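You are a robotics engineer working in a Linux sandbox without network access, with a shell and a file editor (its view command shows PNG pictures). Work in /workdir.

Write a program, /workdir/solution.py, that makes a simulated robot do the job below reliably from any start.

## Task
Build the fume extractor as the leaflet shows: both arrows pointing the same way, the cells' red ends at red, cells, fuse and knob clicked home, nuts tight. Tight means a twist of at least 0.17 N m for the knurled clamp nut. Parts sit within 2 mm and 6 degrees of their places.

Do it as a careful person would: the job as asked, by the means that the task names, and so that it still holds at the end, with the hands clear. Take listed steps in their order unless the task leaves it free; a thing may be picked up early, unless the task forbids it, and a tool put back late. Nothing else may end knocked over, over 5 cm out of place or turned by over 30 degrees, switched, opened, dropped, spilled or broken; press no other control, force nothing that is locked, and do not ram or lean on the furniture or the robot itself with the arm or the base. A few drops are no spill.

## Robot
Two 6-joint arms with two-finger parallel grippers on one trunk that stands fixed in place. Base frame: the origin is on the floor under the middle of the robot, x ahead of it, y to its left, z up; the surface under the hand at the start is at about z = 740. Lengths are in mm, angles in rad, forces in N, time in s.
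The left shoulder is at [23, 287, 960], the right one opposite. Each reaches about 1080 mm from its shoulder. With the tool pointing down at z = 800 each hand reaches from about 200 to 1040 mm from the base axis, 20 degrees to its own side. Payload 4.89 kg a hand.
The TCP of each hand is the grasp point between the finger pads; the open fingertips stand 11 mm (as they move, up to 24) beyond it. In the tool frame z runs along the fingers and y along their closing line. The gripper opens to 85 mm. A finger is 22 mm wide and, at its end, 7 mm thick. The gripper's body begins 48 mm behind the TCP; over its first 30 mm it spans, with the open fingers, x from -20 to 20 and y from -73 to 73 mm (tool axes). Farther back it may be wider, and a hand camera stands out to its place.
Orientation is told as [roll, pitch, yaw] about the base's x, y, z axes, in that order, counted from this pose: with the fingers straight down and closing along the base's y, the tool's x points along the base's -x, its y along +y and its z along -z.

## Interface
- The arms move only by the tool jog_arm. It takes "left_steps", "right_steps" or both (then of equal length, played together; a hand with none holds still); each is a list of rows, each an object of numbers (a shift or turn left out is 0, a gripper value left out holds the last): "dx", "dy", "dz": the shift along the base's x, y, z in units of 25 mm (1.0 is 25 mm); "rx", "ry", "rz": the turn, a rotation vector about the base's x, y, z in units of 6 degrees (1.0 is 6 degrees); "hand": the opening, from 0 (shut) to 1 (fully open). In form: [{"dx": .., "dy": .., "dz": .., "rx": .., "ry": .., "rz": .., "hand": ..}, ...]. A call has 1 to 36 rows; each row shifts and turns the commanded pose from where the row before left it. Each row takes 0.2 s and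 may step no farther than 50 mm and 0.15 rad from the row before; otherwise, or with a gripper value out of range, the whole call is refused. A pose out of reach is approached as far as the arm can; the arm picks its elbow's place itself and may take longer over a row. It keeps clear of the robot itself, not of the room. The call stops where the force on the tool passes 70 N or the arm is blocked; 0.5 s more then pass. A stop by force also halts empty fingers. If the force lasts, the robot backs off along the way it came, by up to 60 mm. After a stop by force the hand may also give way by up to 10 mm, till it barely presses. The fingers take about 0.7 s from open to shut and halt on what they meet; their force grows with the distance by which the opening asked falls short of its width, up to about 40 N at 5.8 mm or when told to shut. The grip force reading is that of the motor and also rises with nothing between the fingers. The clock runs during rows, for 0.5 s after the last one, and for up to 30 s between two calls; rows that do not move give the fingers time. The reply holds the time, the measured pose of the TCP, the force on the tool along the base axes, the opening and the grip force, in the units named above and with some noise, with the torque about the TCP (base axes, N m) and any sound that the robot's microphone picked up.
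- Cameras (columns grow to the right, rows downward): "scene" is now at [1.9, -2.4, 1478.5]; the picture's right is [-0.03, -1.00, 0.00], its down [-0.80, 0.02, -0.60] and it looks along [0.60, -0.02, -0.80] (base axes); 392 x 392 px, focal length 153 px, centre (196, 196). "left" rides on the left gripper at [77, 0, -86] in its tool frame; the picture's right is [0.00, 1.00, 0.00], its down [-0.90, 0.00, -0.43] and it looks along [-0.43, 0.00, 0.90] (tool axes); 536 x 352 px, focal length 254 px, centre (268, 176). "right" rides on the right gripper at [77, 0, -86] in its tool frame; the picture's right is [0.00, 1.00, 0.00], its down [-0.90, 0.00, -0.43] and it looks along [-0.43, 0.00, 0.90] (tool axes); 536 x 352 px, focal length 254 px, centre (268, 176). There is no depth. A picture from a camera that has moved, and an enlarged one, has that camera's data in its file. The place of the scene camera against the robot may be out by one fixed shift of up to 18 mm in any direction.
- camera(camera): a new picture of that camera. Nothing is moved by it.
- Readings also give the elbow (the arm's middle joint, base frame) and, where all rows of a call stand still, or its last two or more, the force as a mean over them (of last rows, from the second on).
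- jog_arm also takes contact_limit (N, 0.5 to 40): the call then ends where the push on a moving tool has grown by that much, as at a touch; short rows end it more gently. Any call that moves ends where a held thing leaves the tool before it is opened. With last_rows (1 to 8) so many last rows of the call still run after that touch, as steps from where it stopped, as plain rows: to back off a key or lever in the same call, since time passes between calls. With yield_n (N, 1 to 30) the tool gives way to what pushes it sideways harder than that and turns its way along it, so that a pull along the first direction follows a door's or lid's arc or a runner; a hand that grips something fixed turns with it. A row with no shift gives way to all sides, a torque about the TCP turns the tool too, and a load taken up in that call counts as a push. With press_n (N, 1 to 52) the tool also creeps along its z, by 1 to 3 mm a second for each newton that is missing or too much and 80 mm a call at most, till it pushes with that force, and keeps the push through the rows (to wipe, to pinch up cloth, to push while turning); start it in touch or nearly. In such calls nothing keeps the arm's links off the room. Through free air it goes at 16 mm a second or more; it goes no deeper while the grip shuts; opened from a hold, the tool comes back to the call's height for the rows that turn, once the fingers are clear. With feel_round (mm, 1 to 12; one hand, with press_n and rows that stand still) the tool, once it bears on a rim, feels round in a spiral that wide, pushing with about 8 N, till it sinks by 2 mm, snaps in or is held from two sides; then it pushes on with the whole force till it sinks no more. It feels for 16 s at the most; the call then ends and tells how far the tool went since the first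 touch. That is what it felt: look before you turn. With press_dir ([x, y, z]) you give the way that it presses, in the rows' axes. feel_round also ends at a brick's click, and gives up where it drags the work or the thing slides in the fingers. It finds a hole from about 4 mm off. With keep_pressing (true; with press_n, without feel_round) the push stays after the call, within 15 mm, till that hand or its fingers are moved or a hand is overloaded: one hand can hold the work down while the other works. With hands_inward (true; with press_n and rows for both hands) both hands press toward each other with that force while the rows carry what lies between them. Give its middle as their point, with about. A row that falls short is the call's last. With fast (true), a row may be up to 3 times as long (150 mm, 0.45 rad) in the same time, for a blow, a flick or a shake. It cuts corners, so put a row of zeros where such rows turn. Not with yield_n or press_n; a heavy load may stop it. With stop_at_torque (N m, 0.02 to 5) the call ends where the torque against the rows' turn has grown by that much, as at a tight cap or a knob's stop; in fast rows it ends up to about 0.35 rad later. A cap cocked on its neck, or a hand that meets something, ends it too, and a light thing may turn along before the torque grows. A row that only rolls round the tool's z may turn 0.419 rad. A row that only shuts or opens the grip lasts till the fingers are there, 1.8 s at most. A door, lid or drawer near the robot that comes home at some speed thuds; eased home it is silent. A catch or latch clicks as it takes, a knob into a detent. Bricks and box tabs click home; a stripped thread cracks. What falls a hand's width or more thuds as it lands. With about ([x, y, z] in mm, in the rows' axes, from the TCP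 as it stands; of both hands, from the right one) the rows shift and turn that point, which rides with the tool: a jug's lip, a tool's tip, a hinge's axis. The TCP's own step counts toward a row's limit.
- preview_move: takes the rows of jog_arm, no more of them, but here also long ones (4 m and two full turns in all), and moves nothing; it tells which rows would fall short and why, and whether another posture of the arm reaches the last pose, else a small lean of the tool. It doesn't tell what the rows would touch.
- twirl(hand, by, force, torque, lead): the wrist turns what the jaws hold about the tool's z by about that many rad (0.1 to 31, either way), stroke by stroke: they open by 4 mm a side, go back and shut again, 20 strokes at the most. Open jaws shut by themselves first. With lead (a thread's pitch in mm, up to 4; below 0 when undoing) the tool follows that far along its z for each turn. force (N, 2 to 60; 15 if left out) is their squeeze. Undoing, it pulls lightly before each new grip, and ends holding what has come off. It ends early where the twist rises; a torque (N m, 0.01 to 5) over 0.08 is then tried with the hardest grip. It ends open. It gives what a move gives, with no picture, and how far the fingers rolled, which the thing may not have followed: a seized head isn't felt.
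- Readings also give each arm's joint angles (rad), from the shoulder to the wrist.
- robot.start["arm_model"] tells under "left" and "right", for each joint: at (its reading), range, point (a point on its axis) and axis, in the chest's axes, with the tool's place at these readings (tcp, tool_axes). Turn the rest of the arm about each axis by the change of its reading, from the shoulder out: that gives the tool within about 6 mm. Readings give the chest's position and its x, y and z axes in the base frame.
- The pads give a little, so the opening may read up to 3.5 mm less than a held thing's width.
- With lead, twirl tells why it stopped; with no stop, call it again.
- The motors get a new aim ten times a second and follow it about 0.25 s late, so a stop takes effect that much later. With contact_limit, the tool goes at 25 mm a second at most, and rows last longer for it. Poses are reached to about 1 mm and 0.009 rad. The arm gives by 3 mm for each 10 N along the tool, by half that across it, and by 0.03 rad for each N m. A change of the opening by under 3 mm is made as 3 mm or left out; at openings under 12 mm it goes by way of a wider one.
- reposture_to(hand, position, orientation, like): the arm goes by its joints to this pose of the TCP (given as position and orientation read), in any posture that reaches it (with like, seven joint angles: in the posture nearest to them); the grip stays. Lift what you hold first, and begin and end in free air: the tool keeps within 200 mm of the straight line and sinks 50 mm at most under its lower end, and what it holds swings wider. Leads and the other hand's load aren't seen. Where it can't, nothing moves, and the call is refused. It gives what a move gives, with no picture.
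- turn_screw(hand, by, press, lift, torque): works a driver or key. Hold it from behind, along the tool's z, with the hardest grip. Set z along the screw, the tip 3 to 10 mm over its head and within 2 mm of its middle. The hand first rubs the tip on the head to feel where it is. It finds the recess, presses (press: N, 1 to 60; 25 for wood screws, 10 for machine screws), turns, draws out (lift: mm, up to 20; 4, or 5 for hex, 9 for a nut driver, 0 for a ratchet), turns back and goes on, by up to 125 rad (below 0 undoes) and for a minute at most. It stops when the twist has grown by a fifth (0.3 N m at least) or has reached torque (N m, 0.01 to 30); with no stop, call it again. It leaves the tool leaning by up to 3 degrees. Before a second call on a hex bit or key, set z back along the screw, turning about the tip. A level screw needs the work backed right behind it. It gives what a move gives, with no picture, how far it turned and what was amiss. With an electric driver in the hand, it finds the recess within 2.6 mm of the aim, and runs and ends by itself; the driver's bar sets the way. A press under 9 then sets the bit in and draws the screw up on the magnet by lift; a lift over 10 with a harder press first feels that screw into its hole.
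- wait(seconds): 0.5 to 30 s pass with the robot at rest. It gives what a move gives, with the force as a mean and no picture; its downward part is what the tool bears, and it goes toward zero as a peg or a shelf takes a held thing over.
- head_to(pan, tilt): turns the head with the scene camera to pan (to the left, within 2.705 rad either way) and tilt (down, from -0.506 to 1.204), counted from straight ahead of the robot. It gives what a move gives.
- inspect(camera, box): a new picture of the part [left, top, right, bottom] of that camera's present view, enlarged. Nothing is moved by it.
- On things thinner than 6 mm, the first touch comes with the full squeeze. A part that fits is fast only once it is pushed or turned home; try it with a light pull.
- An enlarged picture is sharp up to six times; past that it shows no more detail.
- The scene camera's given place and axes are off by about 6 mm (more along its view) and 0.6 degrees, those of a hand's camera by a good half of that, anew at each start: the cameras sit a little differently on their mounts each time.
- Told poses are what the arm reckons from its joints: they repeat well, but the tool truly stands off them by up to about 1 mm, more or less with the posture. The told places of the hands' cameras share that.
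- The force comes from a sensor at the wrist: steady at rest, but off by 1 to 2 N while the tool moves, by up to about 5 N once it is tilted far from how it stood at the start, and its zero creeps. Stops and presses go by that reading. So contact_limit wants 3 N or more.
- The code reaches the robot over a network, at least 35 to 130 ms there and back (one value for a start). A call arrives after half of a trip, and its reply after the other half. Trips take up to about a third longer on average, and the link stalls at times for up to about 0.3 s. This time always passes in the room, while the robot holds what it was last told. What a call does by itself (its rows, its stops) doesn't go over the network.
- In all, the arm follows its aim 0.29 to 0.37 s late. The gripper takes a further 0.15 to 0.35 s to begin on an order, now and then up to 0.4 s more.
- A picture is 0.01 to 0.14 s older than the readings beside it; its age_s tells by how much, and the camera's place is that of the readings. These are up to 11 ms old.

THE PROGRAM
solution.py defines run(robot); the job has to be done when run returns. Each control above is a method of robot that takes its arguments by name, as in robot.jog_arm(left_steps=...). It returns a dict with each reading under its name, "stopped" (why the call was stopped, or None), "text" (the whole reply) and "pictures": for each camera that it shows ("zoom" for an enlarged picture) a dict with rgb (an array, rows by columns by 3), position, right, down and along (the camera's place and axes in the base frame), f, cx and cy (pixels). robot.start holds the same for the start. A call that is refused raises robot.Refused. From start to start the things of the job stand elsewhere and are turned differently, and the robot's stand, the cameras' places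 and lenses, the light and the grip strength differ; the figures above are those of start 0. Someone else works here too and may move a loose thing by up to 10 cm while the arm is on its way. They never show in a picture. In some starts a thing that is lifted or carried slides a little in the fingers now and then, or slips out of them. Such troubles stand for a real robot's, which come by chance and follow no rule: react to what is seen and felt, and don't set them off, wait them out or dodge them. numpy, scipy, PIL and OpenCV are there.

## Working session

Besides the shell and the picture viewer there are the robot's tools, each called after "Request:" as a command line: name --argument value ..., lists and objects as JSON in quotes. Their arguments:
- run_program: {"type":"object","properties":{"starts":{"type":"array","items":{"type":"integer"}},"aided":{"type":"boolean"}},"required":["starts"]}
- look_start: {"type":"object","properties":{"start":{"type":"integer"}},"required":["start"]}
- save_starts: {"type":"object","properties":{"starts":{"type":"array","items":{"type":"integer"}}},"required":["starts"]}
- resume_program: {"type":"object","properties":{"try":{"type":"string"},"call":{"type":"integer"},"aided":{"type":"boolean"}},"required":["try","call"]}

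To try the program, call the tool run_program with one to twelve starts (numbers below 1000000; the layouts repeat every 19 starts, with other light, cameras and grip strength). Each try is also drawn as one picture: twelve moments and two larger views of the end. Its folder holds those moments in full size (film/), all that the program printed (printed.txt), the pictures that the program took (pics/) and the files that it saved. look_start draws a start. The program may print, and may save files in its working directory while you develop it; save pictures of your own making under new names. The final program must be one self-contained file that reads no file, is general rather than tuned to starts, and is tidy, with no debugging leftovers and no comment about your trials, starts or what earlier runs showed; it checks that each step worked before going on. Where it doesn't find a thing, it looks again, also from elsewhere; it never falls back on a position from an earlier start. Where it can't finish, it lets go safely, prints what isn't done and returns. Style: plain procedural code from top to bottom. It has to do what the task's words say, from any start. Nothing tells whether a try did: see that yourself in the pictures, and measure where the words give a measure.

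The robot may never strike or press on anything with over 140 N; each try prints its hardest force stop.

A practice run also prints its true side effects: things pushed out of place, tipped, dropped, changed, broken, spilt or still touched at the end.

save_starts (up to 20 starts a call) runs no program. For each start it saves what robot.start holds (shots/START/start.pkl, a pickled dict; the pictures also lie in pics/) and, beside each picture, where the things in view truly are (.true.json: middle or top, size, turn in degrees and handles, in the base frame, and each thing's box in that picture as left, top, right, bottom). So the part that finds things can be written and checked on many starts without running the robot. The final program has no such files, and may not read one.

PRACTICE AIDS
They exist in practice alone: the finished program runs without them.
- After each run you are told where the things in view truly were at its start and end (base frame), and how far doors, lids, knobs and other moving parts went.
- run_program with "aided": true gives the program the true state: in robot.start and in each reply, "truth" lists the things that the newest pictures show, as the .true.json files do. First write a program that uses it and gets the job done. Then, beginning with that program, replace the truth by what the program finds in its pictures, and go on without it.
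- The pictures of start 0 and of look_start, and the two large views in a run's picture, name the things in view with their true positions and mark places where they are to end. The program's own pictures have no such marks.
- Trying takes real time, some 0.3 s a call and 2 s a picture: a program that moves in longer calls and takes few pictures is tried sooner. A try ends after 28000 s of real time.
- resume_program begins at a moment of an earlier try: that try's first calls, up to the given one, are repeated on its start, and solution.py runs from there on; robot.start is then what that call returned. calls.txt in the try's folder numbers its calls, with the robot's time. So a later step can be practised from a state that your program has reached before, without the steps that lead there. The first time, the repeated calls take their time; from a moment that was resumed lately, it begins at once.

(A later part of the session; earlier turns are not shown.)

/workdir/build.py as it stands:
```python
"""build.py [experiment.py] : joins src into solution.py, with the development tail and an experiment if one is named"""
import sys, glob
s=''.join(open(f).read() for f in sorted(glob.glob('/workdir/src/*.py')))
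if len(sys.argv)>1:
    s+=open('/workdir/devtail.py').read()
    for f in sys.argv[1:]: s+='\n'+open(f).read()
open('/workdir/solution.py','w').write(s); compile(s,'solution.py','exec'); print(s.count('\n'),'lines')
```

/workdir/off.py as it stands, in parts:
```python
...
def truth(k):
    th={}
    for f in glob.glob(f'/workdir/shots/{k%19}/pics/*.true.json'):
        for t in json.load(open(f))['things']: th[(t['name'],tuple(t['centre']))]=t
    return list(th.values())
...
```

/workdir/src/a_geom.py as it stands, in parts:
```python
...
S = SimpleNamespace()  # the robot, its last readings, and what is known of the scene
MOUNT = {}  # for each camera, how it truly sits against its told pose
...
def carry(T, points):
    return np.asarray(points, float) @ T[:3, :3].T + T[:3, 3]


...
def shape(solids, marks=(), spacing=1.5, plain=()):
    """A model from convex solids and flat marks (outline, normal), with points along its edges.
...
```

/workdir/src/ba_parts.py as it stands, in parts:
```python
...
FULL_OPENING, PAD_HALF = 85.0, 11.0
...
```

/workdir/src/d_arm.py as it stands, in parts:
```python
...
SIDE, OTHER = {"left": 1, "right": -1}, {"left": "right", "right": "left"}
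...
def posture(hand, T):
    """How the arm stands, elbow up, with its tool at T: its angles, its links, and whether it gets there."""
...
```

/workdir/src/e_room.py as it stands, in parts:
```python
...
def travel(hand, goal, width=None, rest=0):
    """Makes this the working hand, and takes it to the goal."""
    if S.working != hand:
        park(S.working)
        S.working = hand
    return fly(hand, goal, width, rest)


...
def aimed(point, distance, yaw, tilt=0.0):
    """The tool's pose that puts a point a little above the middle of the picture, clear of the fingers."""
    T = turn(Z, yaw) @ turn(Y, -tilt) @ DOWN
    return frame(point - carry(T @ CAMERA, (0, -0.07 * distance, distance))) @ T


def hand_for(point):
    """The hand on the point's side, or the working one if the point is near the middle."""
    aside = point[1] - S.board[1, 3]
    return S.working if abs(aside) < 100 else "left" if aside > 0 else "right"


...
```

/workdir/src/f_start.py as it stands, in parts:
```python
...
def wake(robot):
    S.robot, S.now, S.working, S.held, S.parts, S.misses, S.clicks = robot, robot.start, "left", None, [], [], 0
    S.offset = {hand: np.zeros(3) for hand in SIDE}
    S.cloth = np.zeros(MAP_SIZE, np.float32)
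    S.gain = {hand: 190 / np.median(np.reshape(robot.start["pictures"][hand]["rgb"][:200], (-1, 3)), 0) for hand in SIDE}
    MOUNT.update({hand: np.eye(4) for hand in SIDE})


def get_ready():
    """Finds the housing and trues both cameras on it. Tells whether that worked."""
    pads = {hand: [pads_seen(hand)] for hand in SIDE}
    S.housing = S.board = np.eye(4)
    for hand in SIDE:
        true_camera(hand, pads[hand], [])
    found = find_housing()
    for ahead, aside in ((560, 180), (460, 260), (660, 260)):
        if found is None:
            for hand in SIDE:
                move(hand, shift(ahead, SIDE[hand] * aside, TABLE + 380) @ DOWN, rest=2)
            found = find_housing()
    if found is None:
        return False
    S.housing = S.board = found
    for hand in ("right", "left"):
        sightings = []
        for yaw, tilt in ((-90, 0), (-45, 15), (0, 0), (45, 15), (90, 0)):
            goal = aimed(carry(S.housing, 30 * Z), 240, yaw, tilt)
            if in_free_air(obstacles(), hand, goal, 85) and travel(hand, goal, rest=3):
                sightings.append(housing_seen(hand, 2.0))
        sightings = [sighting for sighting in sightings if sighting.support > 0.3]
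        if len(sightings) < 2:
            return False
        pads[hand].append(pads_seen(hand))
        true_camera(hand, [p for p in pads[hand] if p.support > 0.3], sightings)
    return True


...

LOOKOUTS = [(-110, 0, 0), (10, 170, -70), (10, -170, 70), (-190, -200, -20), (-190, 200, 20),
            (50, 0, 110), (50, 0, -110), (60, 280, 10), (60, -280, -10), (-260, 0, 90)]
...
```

```bash
cd /workdir; df -h . | tail -1; du -sh runs; cp -r src src_old2
python3 - <<'E'
import re
p='src/f_start.py'; s=open(p).read()
s=s.replace('robot, robot.start, "left", None','robot, robot.start, "right", None')
s=s.replace('for hand in ("right", "left"):\n        sightings','for hand in SIDE:\n        sightings')
s=s.replace('LOOKOUTS = [(-110, 0, 0), (10, 170, -70), (10, -170, 70),','LOOKOUTS = [(10, -170, 70), (-110, 0, 0), (10, 170, -70),')
open(p,'w').write(s)
E
cat > x3.py <<'E'
def run(robot):
    wake(robot)
    print('ready',get_ready())
    out=[]; truth={}
    for x,y,yaw in LOOKOUTS[:5]:
        point=carry(S.board,(x,y,0)); hand,goal=hand_for(point),aimed(point,380,yaw,-10)
        if posture(hand,goal).good and travel(hand,goal,FULL_OPENING,rest=2):
            r=robot.camera(camera=hand); wide=r['pictures'][hand]
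            for t in (r.get('truth') or []):
                if isinstance(t,dict): truth[(t['name'],tuple(np.round(t['centre'])))]=t
            big=np.zeros((352*4,536*4,3),np.uint8); big[:]=cv2.resize(np.asarray(wide['rgb']),(536*4,352*4)); meta=[]
            for j in range(4):
                for i in range(4):
                    if j==3 and i in (0,3): continue
                    z=robot.inspect(camera=hand,box=[134*i,88*j,134*i+134,88*j+88])['pictures']['zoom']
                    big[352*j:352*j+352,536*i:536*i+536]=cv2.resize(np.asarray(z['rgb']),(536,352)); meta.append((np.shape(z['rgb']),z['f'],z['cx'],z['cy']))
            out.append(dict(hand=hand,wide=wide,big=cv2.imencode('.jpg',big,[1,96])[1],now={k:v for k,v in S.now.items() if k not in('pictures',)},meta=meta,look=(x,y,yaw)))
    _pickle.dump(dict(views=out,MOUNT=MOUNT,housing=S.housing,gain=S.gain,offset=S.offset,start=dict(robot.start),truth=list(truth.values()),raw=r.get('truth')),open('mosaic.pkl','wb'))
    print(len(out),len(truth),round(_time.time()-_N.t0))
E
python3 build.py x3.py
```

```text
/dev/vda        252G  2.4G   79G   3% /
860M	runs
1629 lines
```

Request:
run_program --starts '[19,20,22,23,24,25,30,32,33,37]' --aided true

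```text
start 19: the program ran to its end; ended at 76 s after 111 calls; force stops 0; side effects: none; picture: runs/013_start19/film.png
truly, at the start (base frame, mm): wire guard middle [543.0, 105.0, 780.0], turned 0.0 degrees; dust filter middle [645.0, 105.0, 780.0], turned 0.0 degrees; pleated filter middle [735.0, 105.0, 780.0], turned 0.0 degrees; carbon filter middle [499.0, 105.0, 780.0], turned 0.0 degrees; fan insert middle [752.0, 209.0, 752.0], turned -99.0 degrees; wire guard middle [689.0, 105.0, 780.0], turned 0.0 degrees; duct cover middle [665.0, -228.0, 770.0], turned -84.0 degrees; lithium cell middle [585.0, -215.0, 763.0], turned -90.0 degrees; knurled clamp nut middle [458.0, -212.0, 751.0], turned -76.0 degrees; lithium cell middle [545.0, -215.0, 763.0], turned -90.0 degrees; knurled clamp nut middle [411.0, -266.0, 748.0], turned 175.0 degrees; flat fuse middle [499.0, -95.0, 761.0], turned -90.0 degrees; speed control knob middle [450.0, -111.0, 748.0], turned -102.0 degrees; teal t-shirt middle [568.0, -629.0, 786.0], its own corners (two of the hem, then the upper outer ends) [[469.0, -586.0, 742.0], [501.0, -605.0, 741.0], [471.0, -669.0, 770.0], [471.0, -654.0, 744.0]], the middle of its top edge [626.0, -650.0, 818.0], 12% lying open; extractor housing middle [623.0, -55.0, 787.0], turned -90.0 degrees; extractor kit board middle [621.0, -55.0, 752.0], turned -90.0 degrees
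truly, at the end (base frame, mm): wire guard middle [543.0, 105.0, 780.0], turned 0.0 degrees; dust filter middle [645.0, 105.0, 780.0], turned 0.0 degrees; pleated filter middle [735.0, 105.0, 780.0], turned 0.0 degrees; carbon filter middle [499.0, 105.0, 780.0], turned 0.0 degrees; fan insert middle [752.0, 209.0, 752.0], turned -99.0 degrees; wire guard middle [689.0, 105.0, 780.0], turned 0.0 degrees; duct cover middle [665.0, -228.0, 770.0], turned -84.0 degrees; lithium cell middle [585.0, -215.0, 763.0], turned -90.0 degrees; knurled clamp nut middle [458.0, -212.0, 751.0], turned -76.0 degrees; lithium cell middle [545.0, -215.0, 763.0], turned -90.0 degrees; knurled clamp nut middle [411.0, -266.0, 748.0], turned 175.0 degrees; flat fuse middle [499.0, -95.0, 761.0], turned -90.0 degrees; speed control knob middle [450.0, -111.0, 748.0], turned -102.0 degrees; yellow towel middle [611.0, 331.0, 762.0], its own corners [[663.0, 442.0, 747.0], [567.0, 430.0, 741.0], [550.0, 373.0, 749.0], [689.0, 239.0, 741.0]], 20% lying open; extractor housing middle [623.0, -55.0, 787.0], turned -90.0 degrees; extractor kit board middle [621.0, -55.0, 752.0], turned -90.0 degrees
ready True
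5 17 85

start 20: the program ran to its end; ended at 81 s after 111 calls; force stops 0; side effects: none; picture: runs/013_start20/film.png
truly, at the start (base frame, mm): wire guard middle [643.0, 205.0, 780.0], turned 0.0 degrees; dust filter middle [745.0, 205.0, 780.0], turned 0.0 degrees; pleated filter middle [835.0, 205.0, 780.0], turned 0.0 degrees; carbon filter middle [599.0, 205.0, 780.0], turned 0.0 degrees; fan insert middle [693.0, 205.0, 780.0], turned 0.0 degrees; wire guard middle [789.0, 205.0, 780.0], turned 0.0 degrees; duct cover middle [789.0, -115.0, 771.0], turned 0.0 degrees; lithium cell middle [685.0, -115.0, 763.0], turned -90.0 degrees; knurled clamp nut middle [502.0, -124.0, 748.0], turned -126.0 degrees; lithium cell middle [625.0, -122.0, 759.0], turned -169.0 degrees; knurled clamp nut middle [539.0, -202.0, 748.0], turned 66.0 degrees; flat fuse middle [525.0, -46.0, 742.0], turned -100.0 degrees; speed control knob middle [606.0, -60.0, 758.0], turned -147.0 degrees; yellow towel middle [711.0, 431.0, 762.0], its own corners [[763.0, 542.0, 747.0], [667.0, 530.0, 741.0], [650.0, 473.0, 749.0], [789.0, 339.0, 741.0]], 20% lying open; teal t-shirt middle [668.0, -529.0, 786.0], its own corners (two of the hem, then the upper outer ends) [[569.0, -486.0, 742.0], [601.0, -505.0, 741.0], [571.0, -569.0, 770.0], [571.0, -554.0, 744.0]], the middle of its top edge [726.0, -550.0, 818.0], 12% lying open; extractor housing middle [723.0, 45.0, 787.0], turned -90.0 degrees
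truly, at the end (base frame, mm): wire guard middle [643.0, 205.0, 780.0], turned 0.0 degrees; dust filter middle [745.0, 205.0, 780.0], turned 0.0 degrees; pleated filter middle [835.0, 205.0, 780.0], turned 0.0 degrees; carbon filter middle [599.0, 205.0, 780.0], turned 0.0 degrees; fan insert middle [693.0, 205.0, 780.0], turned 0.0 degrees; wire guard middle [789.0, 205.0, 780.0], turned 0.0 degrees; duct cover middle [789.0, -115.0, 771.0], turned 0.0 degrees; lithium cell middle [685.0, -115.0, 763.0], turned -90.0 degrees; knurled clamp nut middle [502.0, -124.0, 748.0], turned -126.0 degrees; lithium cell middle [625.0, -122.0, 759.0], turned -169.0 degrees; knurled clamp nut middle [539.0, -202.0, 748.0], turned 66.0 degrees; flat fuse middle [525.0, -46.0, 742.0], turned -100.0 degrees; speed control knob middle [606.0, -60.0, 758.0], turned -147.0 degrees; yellow towel middle [711.0, 431.0, 762.0], its own corners [[763.0, 542.0, 747.0], [667.0, 530.0, 741.0], [650.0, 473.0, 749.0], [789.0, 339.0, 741.0]], 20% lying open; extractor housing middle [723.0, 45.0, 787.0], turned -90.0 degrees; extractor kit board middle [721.0, 45.0, 752.0], turned -90.0 degrees
ready True
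5 17 86

start 22: the program ran to its end; ended at 77 s after 111 calls; force stops 0; side effects: none; picture: runs/013_start22/film.png
truly, at the start (base frame, mm): wire guard middle [643.0, 155.0, 780.0], turned 0.0 degrees; dust filter middle [745.0, 155.0, 780.0], turned 0.0 degrees; pleated filter middle [835.0, 155.0, 780.0], turned 0.0 degrees; carbon filter middle [599.0, 155.0, 780.0], turned 0.0 degrees; fan insert middle [836.0, 62.0, 780.0], turned -12.0 degrees; wire guard middle [789.0, 155.0, 780.0], turned 0.0 degrees; duct cover middle [781.0, -215.0, 767.0], turned 98.0 degrees; lithium cell middle [685.0, -165.0, 763.0], turned -90.0 degrees; knurled clamp nut middle [599.0, -145.0, 758.0], turned -90.0 degrees; lithium cell middle [645.0, -165.0, 763.0], turned -90.0 degrees; knurled clamp nut middle [507.0, -199.0, 748.0], turned -102.0 degrees; flat fuse middle [573.0, -33.0, 752.0], turned 115.0 degrees; speed control knob middle [520.0, -51.0, 748.0], turned 112.0 degrees; extractor housing middle [723.0, -5.0, 787.0], turned -90.0 degrees; extractor kit board middle [721.0, -5.0, 752.0], turned -90.0 degrees; yellow towel middle [711.0, 381.0, 762.0], its own corners [[763.0, 492.0, 747.0], [667.0, 480.0, 741.0], [650.0, 423.0, 749.0], [789.0, 289.0, 741.0]], 20% lying open
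truly, at the end (base frame, mm): wire guard middle [643.0, 155.0, 780.0], turned 0.0 degrees; dust filter middle [745.0, 155.0, 780.0], turned 0.0 degrees; pleated filter middle [835.0, 155.0, 780.0], turned 0.0 degrees; carbon filter middle [599.0, 155.0, 780.0], turned 0.0 degrees; fan insert middle [836.0, 62.0, 780.0], turned -12.0 degrees; wire guard middle [789.0, 155.0, 780.0], turned 0.0 degrees; duct cover middle [781.0, -215.0, 767.0], turned 98.0 degrees; lithium cell middle [685.0, -165.0, 763.0], turned -90.0 degrees; knurled clamp nut middle [599.0, -145.0, 758.0], turned -90.0 degrees; lithium cell middle [645.0, -165.0, 763.0], turned -90.0 degrees; knurled clamp nut middle [507.0, -199.0, 748.0], turned -102.0 degrees; flat fuse middle [573.0, -33.0, 752.0], turned 115.0 degrees; speed control knob middle [520.0, -51.0, 748.0], turned 112.0 degrees; yellow towel middle [711.0, 381.0, 762.0], its own corners [[763.0, 492.0, 747.0], [667.0, 480.0, 741.0], [650.0, 423.0, 749.0], [789.0, 289.0, 741.0]], 20% lying open; extractor housing middle [723.0, -5.0, 787.0], turned -90.0 degrees; extractor kit board middle [721.0, -5.0, 752.0], turned -90.0 degrees
ready True
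5 17 85

start 23: the program ran to its end; ended at 75 s after 111 calls; force stops 0; side effects: none; picture: runs/013_start23/film.png
truly, at the start (base frame, mm): wire guard middle [643.0, 255.0, 780.0], turned 0.0 degrees; dust filter middle [745.0, 255.0, 780.0], turned 0.0 degrees; pleated filter middle [835.0, 255.0, 780.0], turned 0.0 degrees; carbon filter middle [599.0, 255.0, 780.0], turned 0.0 degrees; fan insert middle [689.0, 329.0, 777.0], turned -141.0 degrees; wire guard middle [789.0, 255.0, 780.0], turned 0.0 degrees; duct cover middle [773.0, -79.0, 771.0], turned -76.0 degrees; lithium cell middle [685.0, -65.0, 763.0], turned -90.0 degrees; knurled clamp nut middle [557.0, -49.0, 751.0], turned -92.0 degrees; lithium cell middle [645.0, -65.0, 763.0], turned -90.0 degrees; knurled clamp nut middle [504.0, -96.0, 748.0], turned 145.0 degrees; flat fuse middle [561.0, 52.0, 742.0], turned -9.0 degrees; speed control knob middle [599.0, 3.0, 758.0], turned -90.0 degrees; yellow towel middle [711.0, 481.0, 762.0], its own corners [[763.0, 593.0, 747.0], [667.0, 580.0, 741.0], [650.0, 523.0, 749.0], [789.0, 389.0, 741.0]], 20% lying open; teal t-shirt middle [668.0, -479.0, 786.0], its own corners (two of the hem, then the upper outer ends) [[569.0, -436.0, 742.0], [601.0, -454.0, 741.0], [571.0, -518.0, 770.0], [571.0, -504.0, 744.0]], the middle of its top edge [726.0, -500.0, 818.0], 12% lying open; extractor housing middle [723.0, 95.0, 787.0], turned -90.0 degrees
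truly, at the end (base frame, mm): wire guard middle [643.0, 255.0, 780.0], turned 0.0 degrees; dust filter middle [745.0, 255.0, 780.0], turned 0.0 degrees; pleated filter middle [835.0, 255.0, 780.0], turned 0.0 degrees; carbon filter middle [599.0, 255.0, 780.0], turned 0.0 degrees; fan insert middle [689.0, 329.0, 777.0], turned -141.0 degrees; wire guard middle [789.0, 255.0, 780.0], turned 0.0 degrees; duct cover middle [773.0, -79.0, 771.0], turned -76.0 degrees; lithium cell middle [685.0, -65.0, 763.0], turned -90.0 degrees; knurled clamp nut middle [557.0, -49.0, 751.0], turned -92.0 degrees; lithium cell middle [645.0, -65.0, 763.0], turned -90.0 degrees; knurled clamp nut middle [504.0, -96.0, 748.0], turned 145.0 degrees; flat fuse middle [561.0, 52.0, 742.0], turned -9.0 degrees; speed control knob middle [599.0, 3.0, 758.0], turned -90.0 degrees; yellow towel middle [711.0, 481.0, 762.0], its own corners [[763.0, 593.0, 747.0], [667.0, 580.0, 741.0], [650.0, 523.0, 749.0], [789.0, 389.0, 741.0]], 20% lying open; extractor housing middle [723.0, 95.0, 787.0], turned -90.0 degrees; extractor kit board middle [721.0, 95.0, 752.0], turned -90.0 degrees
ready True
5 17 83

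start 24: the program ran to its end; ended at 78 s after 111 calls; force stops 0; side effects: none; picture: runs/013_start24/film.png
truly, at the start (base frame, mm): wire guard middle [543.0, 55.0, 780.0], turned 0.0 degrees; dust filter middle [645.0, 55.0, 780.0], turned 0.0 degrees; pleated filter middle [735.0, 55.0, 780.0], turned 0.0 degrees; carbon filter middle [499.0, 55.0, 780.0], turned 0.0 degrees; fan insert middle [589.0, 112.0, 780.0], turned -115.0 degrees; wire guard middle [689.0, 55.0, 780.0], turned 0.0 degrees; duct cover middle [689.0, -265.0, 771.0], turned 0.0 degrees; lithium cell middle [586.0, -265.0, 763.0], turned -90.0 degrees; knurled clamp nut middle [461.0, -238.0, 749.0], turned -10.0 degrees; lithium cell middle [524.0, -252.0, 759.0], turned -32.0 degrees; yellow towel middle [611.0, 281.0, 762.0], its own corners [[663.0, 392.0, 747.0], [567.0, 380.0, 741.0], [550.0, 323.0, 749.0], [689.0, 189.0, 741.0]], 20% lying open; extractor housing middle [623.0, -105.0, 787.0], turned -90.0 degrees; extractor kit board middle [621.0, -105.0, 752.0], turned -90.0 degrees; teal t-shirt middle [568.0, -679.0, 786.0], its own corners (two of the hem, then the upper outer ends) [[469.0, -636.0, 742.0], [501.0, -654.0, 741.0], [471.0, -718.0, 770.0], [471.0, -704.0, 744.0]], the middle of its top edge [626.0, -700.0, 818.0], 12% lying open; extractor leaflet middle [894.0, -125.0, 873.0], turned -88.0 degrees
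truly, at the end (base frame, mm): wire guard middle [543.0, 55.0, 780.0], turned 0.0 degrees; dust filter middle [645.0, 55.0, 780.0], turned 0.0 degrees; pleated filter middle [735.0, 55.0, 780.0], turned 0.0 degrees; carbon filter middle [499.0, 55.0, 780.0], turned 0.0 degrees; fan insert middle [589.0, 112.0, 780.0], turned -115.0 degrees; wire guard middle [689.0, 55.0, 780.0], turned 0.0 degrees; duct cover middle [689.0, -265.0, 771.0], turned 0.0 degrees; lithium cell middle [586.0, -265.0, 763.0], turned -90.0 degrees; knurled clamp nut middle [461.0, -238.0, 749.0], turned -10.0 degrees; lithium cell middle [524.0, -252.0, 759.0], turned -32.0 degrees; knurled clamp nut middle [444.0, -364.0, 748.0], turned -56.0 degrees; flat fuse middle [435.0, -110.0, 742.0], turned 179.0 degrees; speed control knob middle [438.0, -200.0, 748.0], turned -89.0 degrees; yellow towel middle [611.0, 281.0, 762.0], its own corners [[663.0, 392.0, 747.0], [567.0, 380.0, 741.0], [550.0, 323.0, 749.0], [689.0, 189.0, 741.0]], 20% lying open; extractor housing middle [623.0, -105.0, 787.0], turned -90.0 degrees; extractor kit board middle [621.0, -105.0, 752.0], turned -90.0 degrees
ready True
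5 17 85

start 25: the program ran to its end; ended at 83 s after 111 calls; force stops 0; side effects: none; picture: runs/013_start25/film.png
truly, at the start (base frame, mm): wire guard middle [543.0, 205.0, 780.0], turned 0.0 degrees; dust filter middle [645.0, 205.0, 780.0], turned 0.0 degrees; pleated filter middle [735.0, 205.0, 780.0], turned 0.0 degrees; carbon filter middle [499.0, 205.0, 780.0], turned 0.0 degrees; fan insert middle [593.0, 205.0, 780.0], turned 0.0 degrees; wire guard middle [689.0, 205.0, 780.0], turned 0.0 degrees; duct cover middle [679.0, -184.0, 764.0], turned -77.0 degrees; lithium cell middle [585.0, -115.0, 763.0], turned -90.0 degrees; knurled clamp nut middle [456.0, -124.0, 748.0], turned -111.0 degrees; lithium cell middle [545.0, -115.0, 763.0], turned -90.0 degrees; knurled clamp nut middle [506.0, -170.0, 758.0], turned 69.0 degrees; flat fuse middle [413.0, 78.0, 742.0], turned 36.0 degrees; speed control knob middle [456.0, -56.0, 750.0], turned -67.0 degrees; yellow towel middle [611.0, 431.0, 762.0], its own corners [[663.0, 542.0, 747.0], [567.0, 530.0, 741.0], [550.0, 473.0, 749.0], [689.0, 339.0, 741.0]], 20% lying open; extractor housing middle [623.0, 45.0, 787.0], turned -90.0 degrees; extractor kit board middle [621.0, 45.0, 752.0], turned -90.0 degrees
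truly, at the end (base frame, mm): wire guard middle [543.0, 205.0, 780.0], turned 0.0 degrees; dust filter middle [645.0, 205.0, 780.0], turned 0.0 degrees; pleated filter middle [735.0, 205.0, 780.0], turned 0.0 degrees; carbon filter middle [499.0, 205.0, 780.0], turned 0.0 degrees; fan insert middle [593.0, 205.0, 780.0], turned 0.0 degrees; wire guard middle [689.0, 205.0, 780.0], turned 0.0 degrees; duct cover middle [679.0, -184.0, 764.0], turned -77.0 degrees; lithium cell middle [585.0, -115.0, 763.0], turned -90.0 degrees; knurled clamp nut middle [456.0, -124.0, 748.0], turned -111.0 degrees; lithium cell middle [545.0, -115.0, 763.0], turned -90.0 degrees; knurled clamp nut middle [506.0, -170.0, 758.0], turned 69.0 degrees; flat fuse middle [413.0, 78.0, 742.0], turned 36.0 degrees; speed control knob middle [456.0, -56.0, 750.0], turned -67.0 degrees; yellow towel middle [611.0, 431.0, 762.0], its own corners [[663.0, 542.0, 747.0], [567.0, 530.0, 741.0], [550.0, 473.0, 749.0], [689.0, 339.0, 741.0]], 20% lying open; extractor housing middle [623.0, 45.0, 787.0], turned -90.0 degrees; extractor kit board middle [621.0, 45.0, 752.0], turned -90.0 degrees
ready True
5 17 90

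start 30: the program ran to its end; ended at 77 s after 111 calls; force stops 0; side effects: none; picture: runs/013_start30/film.png
truly, at the start (base frame, mm): wire guard middle [693.0, 105.0, 780.0], turned 0.0 degrees; dust filter middle [795.0, 105.0, 780.0], turned 0.0 degrees; pleated filter middle [885.0, 105.0, 780.0], turned 0.0 degrees; carbon filter middle [649.0, 105.0, 780.0], turned 0.0 degrees; fan insert middle [868.0, 218.0, 752.0], turned 178.0 degrees; wire guard middle [839.0, 105.0, 780.0], turned 0.0 degrees; duct cover middle [839.0, -215.0, 771.0], turned 0.0 degrees; lithium cell middle [735.0, -215.0, 763.0], turned -90.0 degrees; knurled clamp nut middle [589.0, -192.0, 748.0], turned -153.0 degrees; lithium cell middle [695.0, -215.0, 763.0], turned -90.0 degrees; knurled clamp nut middle [575.0, -272.0, 748.0], turned -13.0 degrees; flat fuse middle [544.0, -78.0, 742.0], turned 52.0 degrees; speed control knob middle [554.0, -138.0, 748.0], turned 75.0 degrees; teal t-shirt middle [718.0, -629.0, 786.0], its own corners (two of the hem, then the upper outer ends) [[619.0, -586.0, 742.0], [651.0, -605.0, 741.0], [621.0, -669.0, 770.0], [621.0, -654.0, 744.0]], the middle of its top edge [776.0, -650.0, 818.0], 12% lying open; yellow towel middle [761.0, 331.0, 762.0], its own corners [[813.0, 442.0, 746.0], [717.0, 430.0, 741.0], [700.0, 373.0, 749.0], [839.0, 239.0, 741.0]], 20% lying open; extractor housing middle [773.0, -55.0, 787.0], turned -90.0 degrees
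truly, at the end (base frame, mm): wire guard middle [693.0, 105.0, 780.0], turned 0.0 degrees; dust filter middle [795.0, 105.0, 780.0], turned 0.0 degrees; pleated filter middle [885.0, 105.0, 780.0], turned 0.0 degrees; carbon filter middle [649.0, 105.0, 780.0], turned 0.0 degrees; fan insert middle [868.0, 218.0, 752.0], turned 178.0 degrees; wire guard middle [839.0, 105.0, 780.0], turned 0.0 degrees; duct cover middle [839.0, -215.0, 771.0], turned 0.0 degrees; lithium cell middle [735.0, -215.0, 763.0], turned -90.0 degrees; knurled clamp nut middle [589.0, -192.0, 748.0], turned -153.0 degrees; lithium cell middle [695.0, -215.0, 763.0], turned -90.0 degrees; knurled clamp nut middle [575.0, -272.0, 748.0], turned -13.0 degrees; flat fuse middle [544.0, -78.0, 742.0], turned 52.0 degrees; speed control knob middle [554.0, -138.0, 748.0], turned 75.0 degrees; yellow towel middle [761.0, 331.0, 762.0], its own corners [[813.0, 442.0, 746.0], [717.0, 430.0, 741.0], [700.0, 373.0, 749.0], [839.0, 239.0, 741.0]], 20% lying open; extractor housing middle [773.0, -55.0, 787.0], turned -90.0 degrees; extractor kit board middle [771.0, -55.0, 752.0], turned -90.0 degrees
ready True
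5 17 84

start 32: the program ran to its end; ended at 81 s after 111 calls; force stops 0; side effects: none; picture: runs/013_start32/film.png
truly, at the start (base frame, mm): wire guard middle [543.0, 205.0, 780.0], turned 0.0 degrees; dust filter middle [645.0, 205.0, 780.0], turned 0.0 degrees; pleated filter middle [735.0, 205.0, 780.0], turned 0.0 degrees; carbon filter middle [499.0, 205.0, 780.0], turned 0.0 degrees; fan insert middle [600.0, 170.0, 780.0], turned 89.0 degrees; wire guard middle [689.0, 205.0, 780.0], turned 0.0 degrees; duct cover middle [689.0, -115.0, 771.0], turned 0.0 degrees; lithium cell middle [585.0, -115.0, 763.0], turned -90.0 degrees; knurled clamp nut middle [410.0, -104.0, 748.0], turned -5.0 degrees; lithium cell middle [503.0, -99.0, 759.0], turned -80.0 degrees; knurled clamp nut middle [461.0, -189.0, 748.0], turned -107.0 degrees; flat fuse middle [414.0, 82.0, 742.0], turned -81.0 degrees; speed control knob middle [444.0, -57.0, 748.0], turned 78.0 degrees; yellow towel middle [611.0, 431.0, 762.0], its own corners [[663.0, 542.0, 747.0], [567.0, 530.0, 741.0], [550.0, 473.0, 749.0], [689.0, 339.0, 741.0]], 20% lying open; extractor housing middle [623.0, 45.0, 787.0], turned -90.0 degrees; extractor kit board middle [621.0, 45.0, 752.0], turned -90.0 degrees
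truly, at the end (base frame, mm): wire guard middle [543.0, 205.0, 780.0], turned 0.0 degrees; dust filter middle [645.0, 205.0, 780.0], turned 0.0 degrees; pleated filter middle [735.0, 205.0, 780.0], turned 0.0 degrees; carbon filter middle [499.0, 205.0, 780.0], turned 0.0 degrees; fan insert middle [600.0, 170.0, 780.0], turned 89.0 degrees; wire guard middle [689.0, 205.0, 780.0], turned 0.0 degrees; duct cover middle [689.0, -115.0, 771.0], turned 0.0 degrees; lithium cell middle [585.0, -115.0, 763.0], turned -90.0 degrees; knurled clamp nut middle [410.0, -104.0, 748.0], turned -5.0 degrees; lithium cell middle [503.0, -99.0, 759.0], turned -80.0 degrees; knurled clamp nut middle [461.0, -189.0, 748.0], turned -107.0 degrees; flat fuse middle [414.0, 82.0, 742.0], turned -81.0 degrees; speed control knob middle [444.0, -57.0, 748.0], turned 78.0 degrees; yellow towel middle [611.0, 431.0, 762.0], its own corners [[663.0, 542.0, 747.0], [567.0, 530.0, 741.0], [550.0, 473.0, 749.0], [689.0, 339.0, 741.0]], 20% lying open; extractor housing middle [623.0, 45.0, 787.0], turned -90.0 degrees; extractor kit board middle [621.0, 45.0, 752.0], turned -90.0 degrees
ready True
5 17 86

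start 33: the program ran to its end; ended at 78 s after 111 calls; force stops 0; side effects: none; picture: runs/013_start33/film.png
truly, at the start (base frame, mm): wire guard middle [593.0, 205.0, 780.0], turned 0.0 degrees; dust filter middle [695.0, 205.0, 780.0], turned 0.0 degrees; pleated filter middle [785.0, 205.0, 780.0], turned 0.0 degrees; carbon filter middle [549.0, 205.0, 780.0], turned 0.0 degrees; fan insert middle [642.0, 248.0, 780.0], turned 68.0 degrees; wire guard middle [739.0, 205.0, 780.0], turned 0.0 degrees; duct cover middle [756.0, -143.0, 769.0], turned 92.0 degrees; lithium cell middle [680.0, -93.0, 759.0], turned -84.0 degrees; knurled clamp nut middle [475.0, -85.0, 748.0], turned 36.0 degrees; lithium cell middle [595.0, -115.0, 763.0], turned -90.0 degrees; knurled clamp nut middle [508.0, -188.0, 748.0], turned 19.0 degrees; flat fuse middle [564.0, -16.0, 752.0], turned 42.0 degrees; speed control knob middle [549.0, -47.0, 758.0], turned -90.0 degrees; teal t-shirt middle [618.0, -529.0, 786.0], its own corners (two of the hem, then the upper outer ends) [[519.0, -486.0, 742.0], [551.0, -504.0, 741.0], [521.0, -568.0, 770.0], [521.0, -554.0, 744.0]], the middle of its top edge [676.0, -550.0, 818.0], 12% lying open; yellow towel middle [661.0, 431.0, 762.0], its own corners [[713.0, 543.0, 747.0], [617.0, 530.0, 741.0], [600.0, 473.0, 749.0], [739.0, 339.0, 741.0]], 20% lying open; extractor housing middle [673.0, 45.0, 787.0], turned -90.0 degrees
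truly, at the end (base frame, mm): wire guard middle [593.0, 205.0, 780.0], turned 0.0 degrees; dust filter middle [695.0, 205.0, 780.0], turned 0.0 degrees; pleated filter middle [785.0, 205.0, 780.0], turned 0.0 degrees; carbon filter middle [549.0, 205.0, 780.0], turned 0.0 degrees; fan insert middle [642.0, 248.0, 780.0], turned 68.0 degrees; wire guard middle [739.0, 205.0, 780.0], turned 0.0 degrees; duct cover middle [756.0, -143.0, 769.0], turned 92.0 degrees; lithium cell middle [680.0, -93.0, 759.0], turned -84.0 degrees; knurled clamp nut middle [475.0, -85.0, 748.0], turned 36.0 degrees; lithium cell middle [595.0, -115.0, 763.0], turned -90.0 degrees; knurled clamp nut middle [508.0, -188.0, 748.0], turned 19.0 degrees; flat fuse middle [564.0, -16.0, 752.0], turned 42.0 degrees; speed control knob middle [549.0, -47.0, 758.0], turned -90.0 degrees; yellow towel middle [661.0, 431.0, 762.0], its own corners [[713.0, 543.0, 747.0], [617.0, 530.0, 741.0], [600.0, 473.0, 749.0], [739.0, 339.0, 741.0]], 20% lying open; extractor housing middle [673.0, 45.0, 787.0], turned -90.0 degrees; extractor kit board middle [671.0, 45.0, 752.0], turned -90.0 degrees
ready True
5 17 88

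start 37: the program ran to its end; ended at 74 s after 111 calls; force stops 0; side effects: none; picture: runs/013_start37/film.png
truly, at the start (base frame, mm): wire guard middle [643.0, 255.0, 780.0], turned 0.0 degrees; dust filter middle [745.0, 255.0, 780.0], turned 0.0 degrees; pleated filter middle [835.0, 255.0, 780.0], turned 0.0 degrees; carbon filter middle [599.0, 255.0, 780.0], turned 0.0 degrees; fan insert middle [843.0, 88.0, 780.0], turned 172.0 degrees; wire guard middle [789.0, 255.0, 780.0], turned 0.0 degrees; duct cover middle [792.0, -92.0, 771.0], turned 66.0 degrees; lithium cell middle [685.0, -65.0, 763.0], turned -90.0 degrees; knurled clamp nut middle [521.0, -53.0, 748.0], turned -100.0 degrees; lithium cell middle [645.0, -65.0, 763.0], turned -90.0 degrees; knurled clamp nut middle [562.0, -124.0, 749.0], turned 174.0 degrees; flat fuse middle [599.0, 55.0, 761.0], turned -90.0 degrees; speed control knob middle [532.0, -1.0, 748.0], turned 47.0 degrees; extractor housing middle [723.0, 95.0, 787.0], turned -90.0 degrees; extractor kit board middle [721.0, 95.0, 752.0], turned -90.0 degrees; yellow towel middle [711.0, 481.0, 762.0], its own corners [[763.0, 592.0, 747.0], [667.0, 580.0, 741.0], [650.0, 523.0, 749.0], [789.0, 389.0, 741.0]], 20% lying open
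truly, at the end (base frame, mm): wire guard middle [643.0, 255.0, 780.0], turned 0.0 degrees; dust filter middle [745.0, 255.0, 780.0], turned 0.0 degrees; pleated filter middle [835.0, 255.0, 780.0], turned 0.0 degrees; carbon filter middle [599.0, 255.0, 780.0], turned 0.0 degrees; fan insert middle [843.0, 88.0, 780.0], turned 172.0 degrees; wire guard middle [789.0, 255.0, 780.0], turned 0.0 degrees; duct cover middle [792.0, -92.0, 771.0], turned 66.0 degrees; lithium cell middle [685.0, -65.0, 763.0], turned -90.0 degrees; knurled clamp nut middle [521.0, -53.0, 748.0], turned -100.0 degrees; lithium cell middle [645.0, -65.0, 763.0], turned -90.0 degrees; knurled clamp nut middle [562.0, -124.0, 749.0], turned 174.0 degrees; flat fuse middle [599.0, 55.0, 761.0], turned -90.0 degrees; speed control knob middle [532.0, -1.0, 748.0], turned 47.0 degrees; yellow towel middle [711.0, 481.0, 762.0], its own corners [[763.0, 592.0, 747.0], [667.0, 580.0, 741.0], [650.0, 523.0, 749.0], [789.0, 389.0, 741.0]], 20% lying open; extractor housing middle [723.0, 95.0, 787.0], turned -90.0 degrees; extractor kit board middle [721.0, 95.0, 752.0], turned -90.0 degrees
ready True
5 17 85
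```

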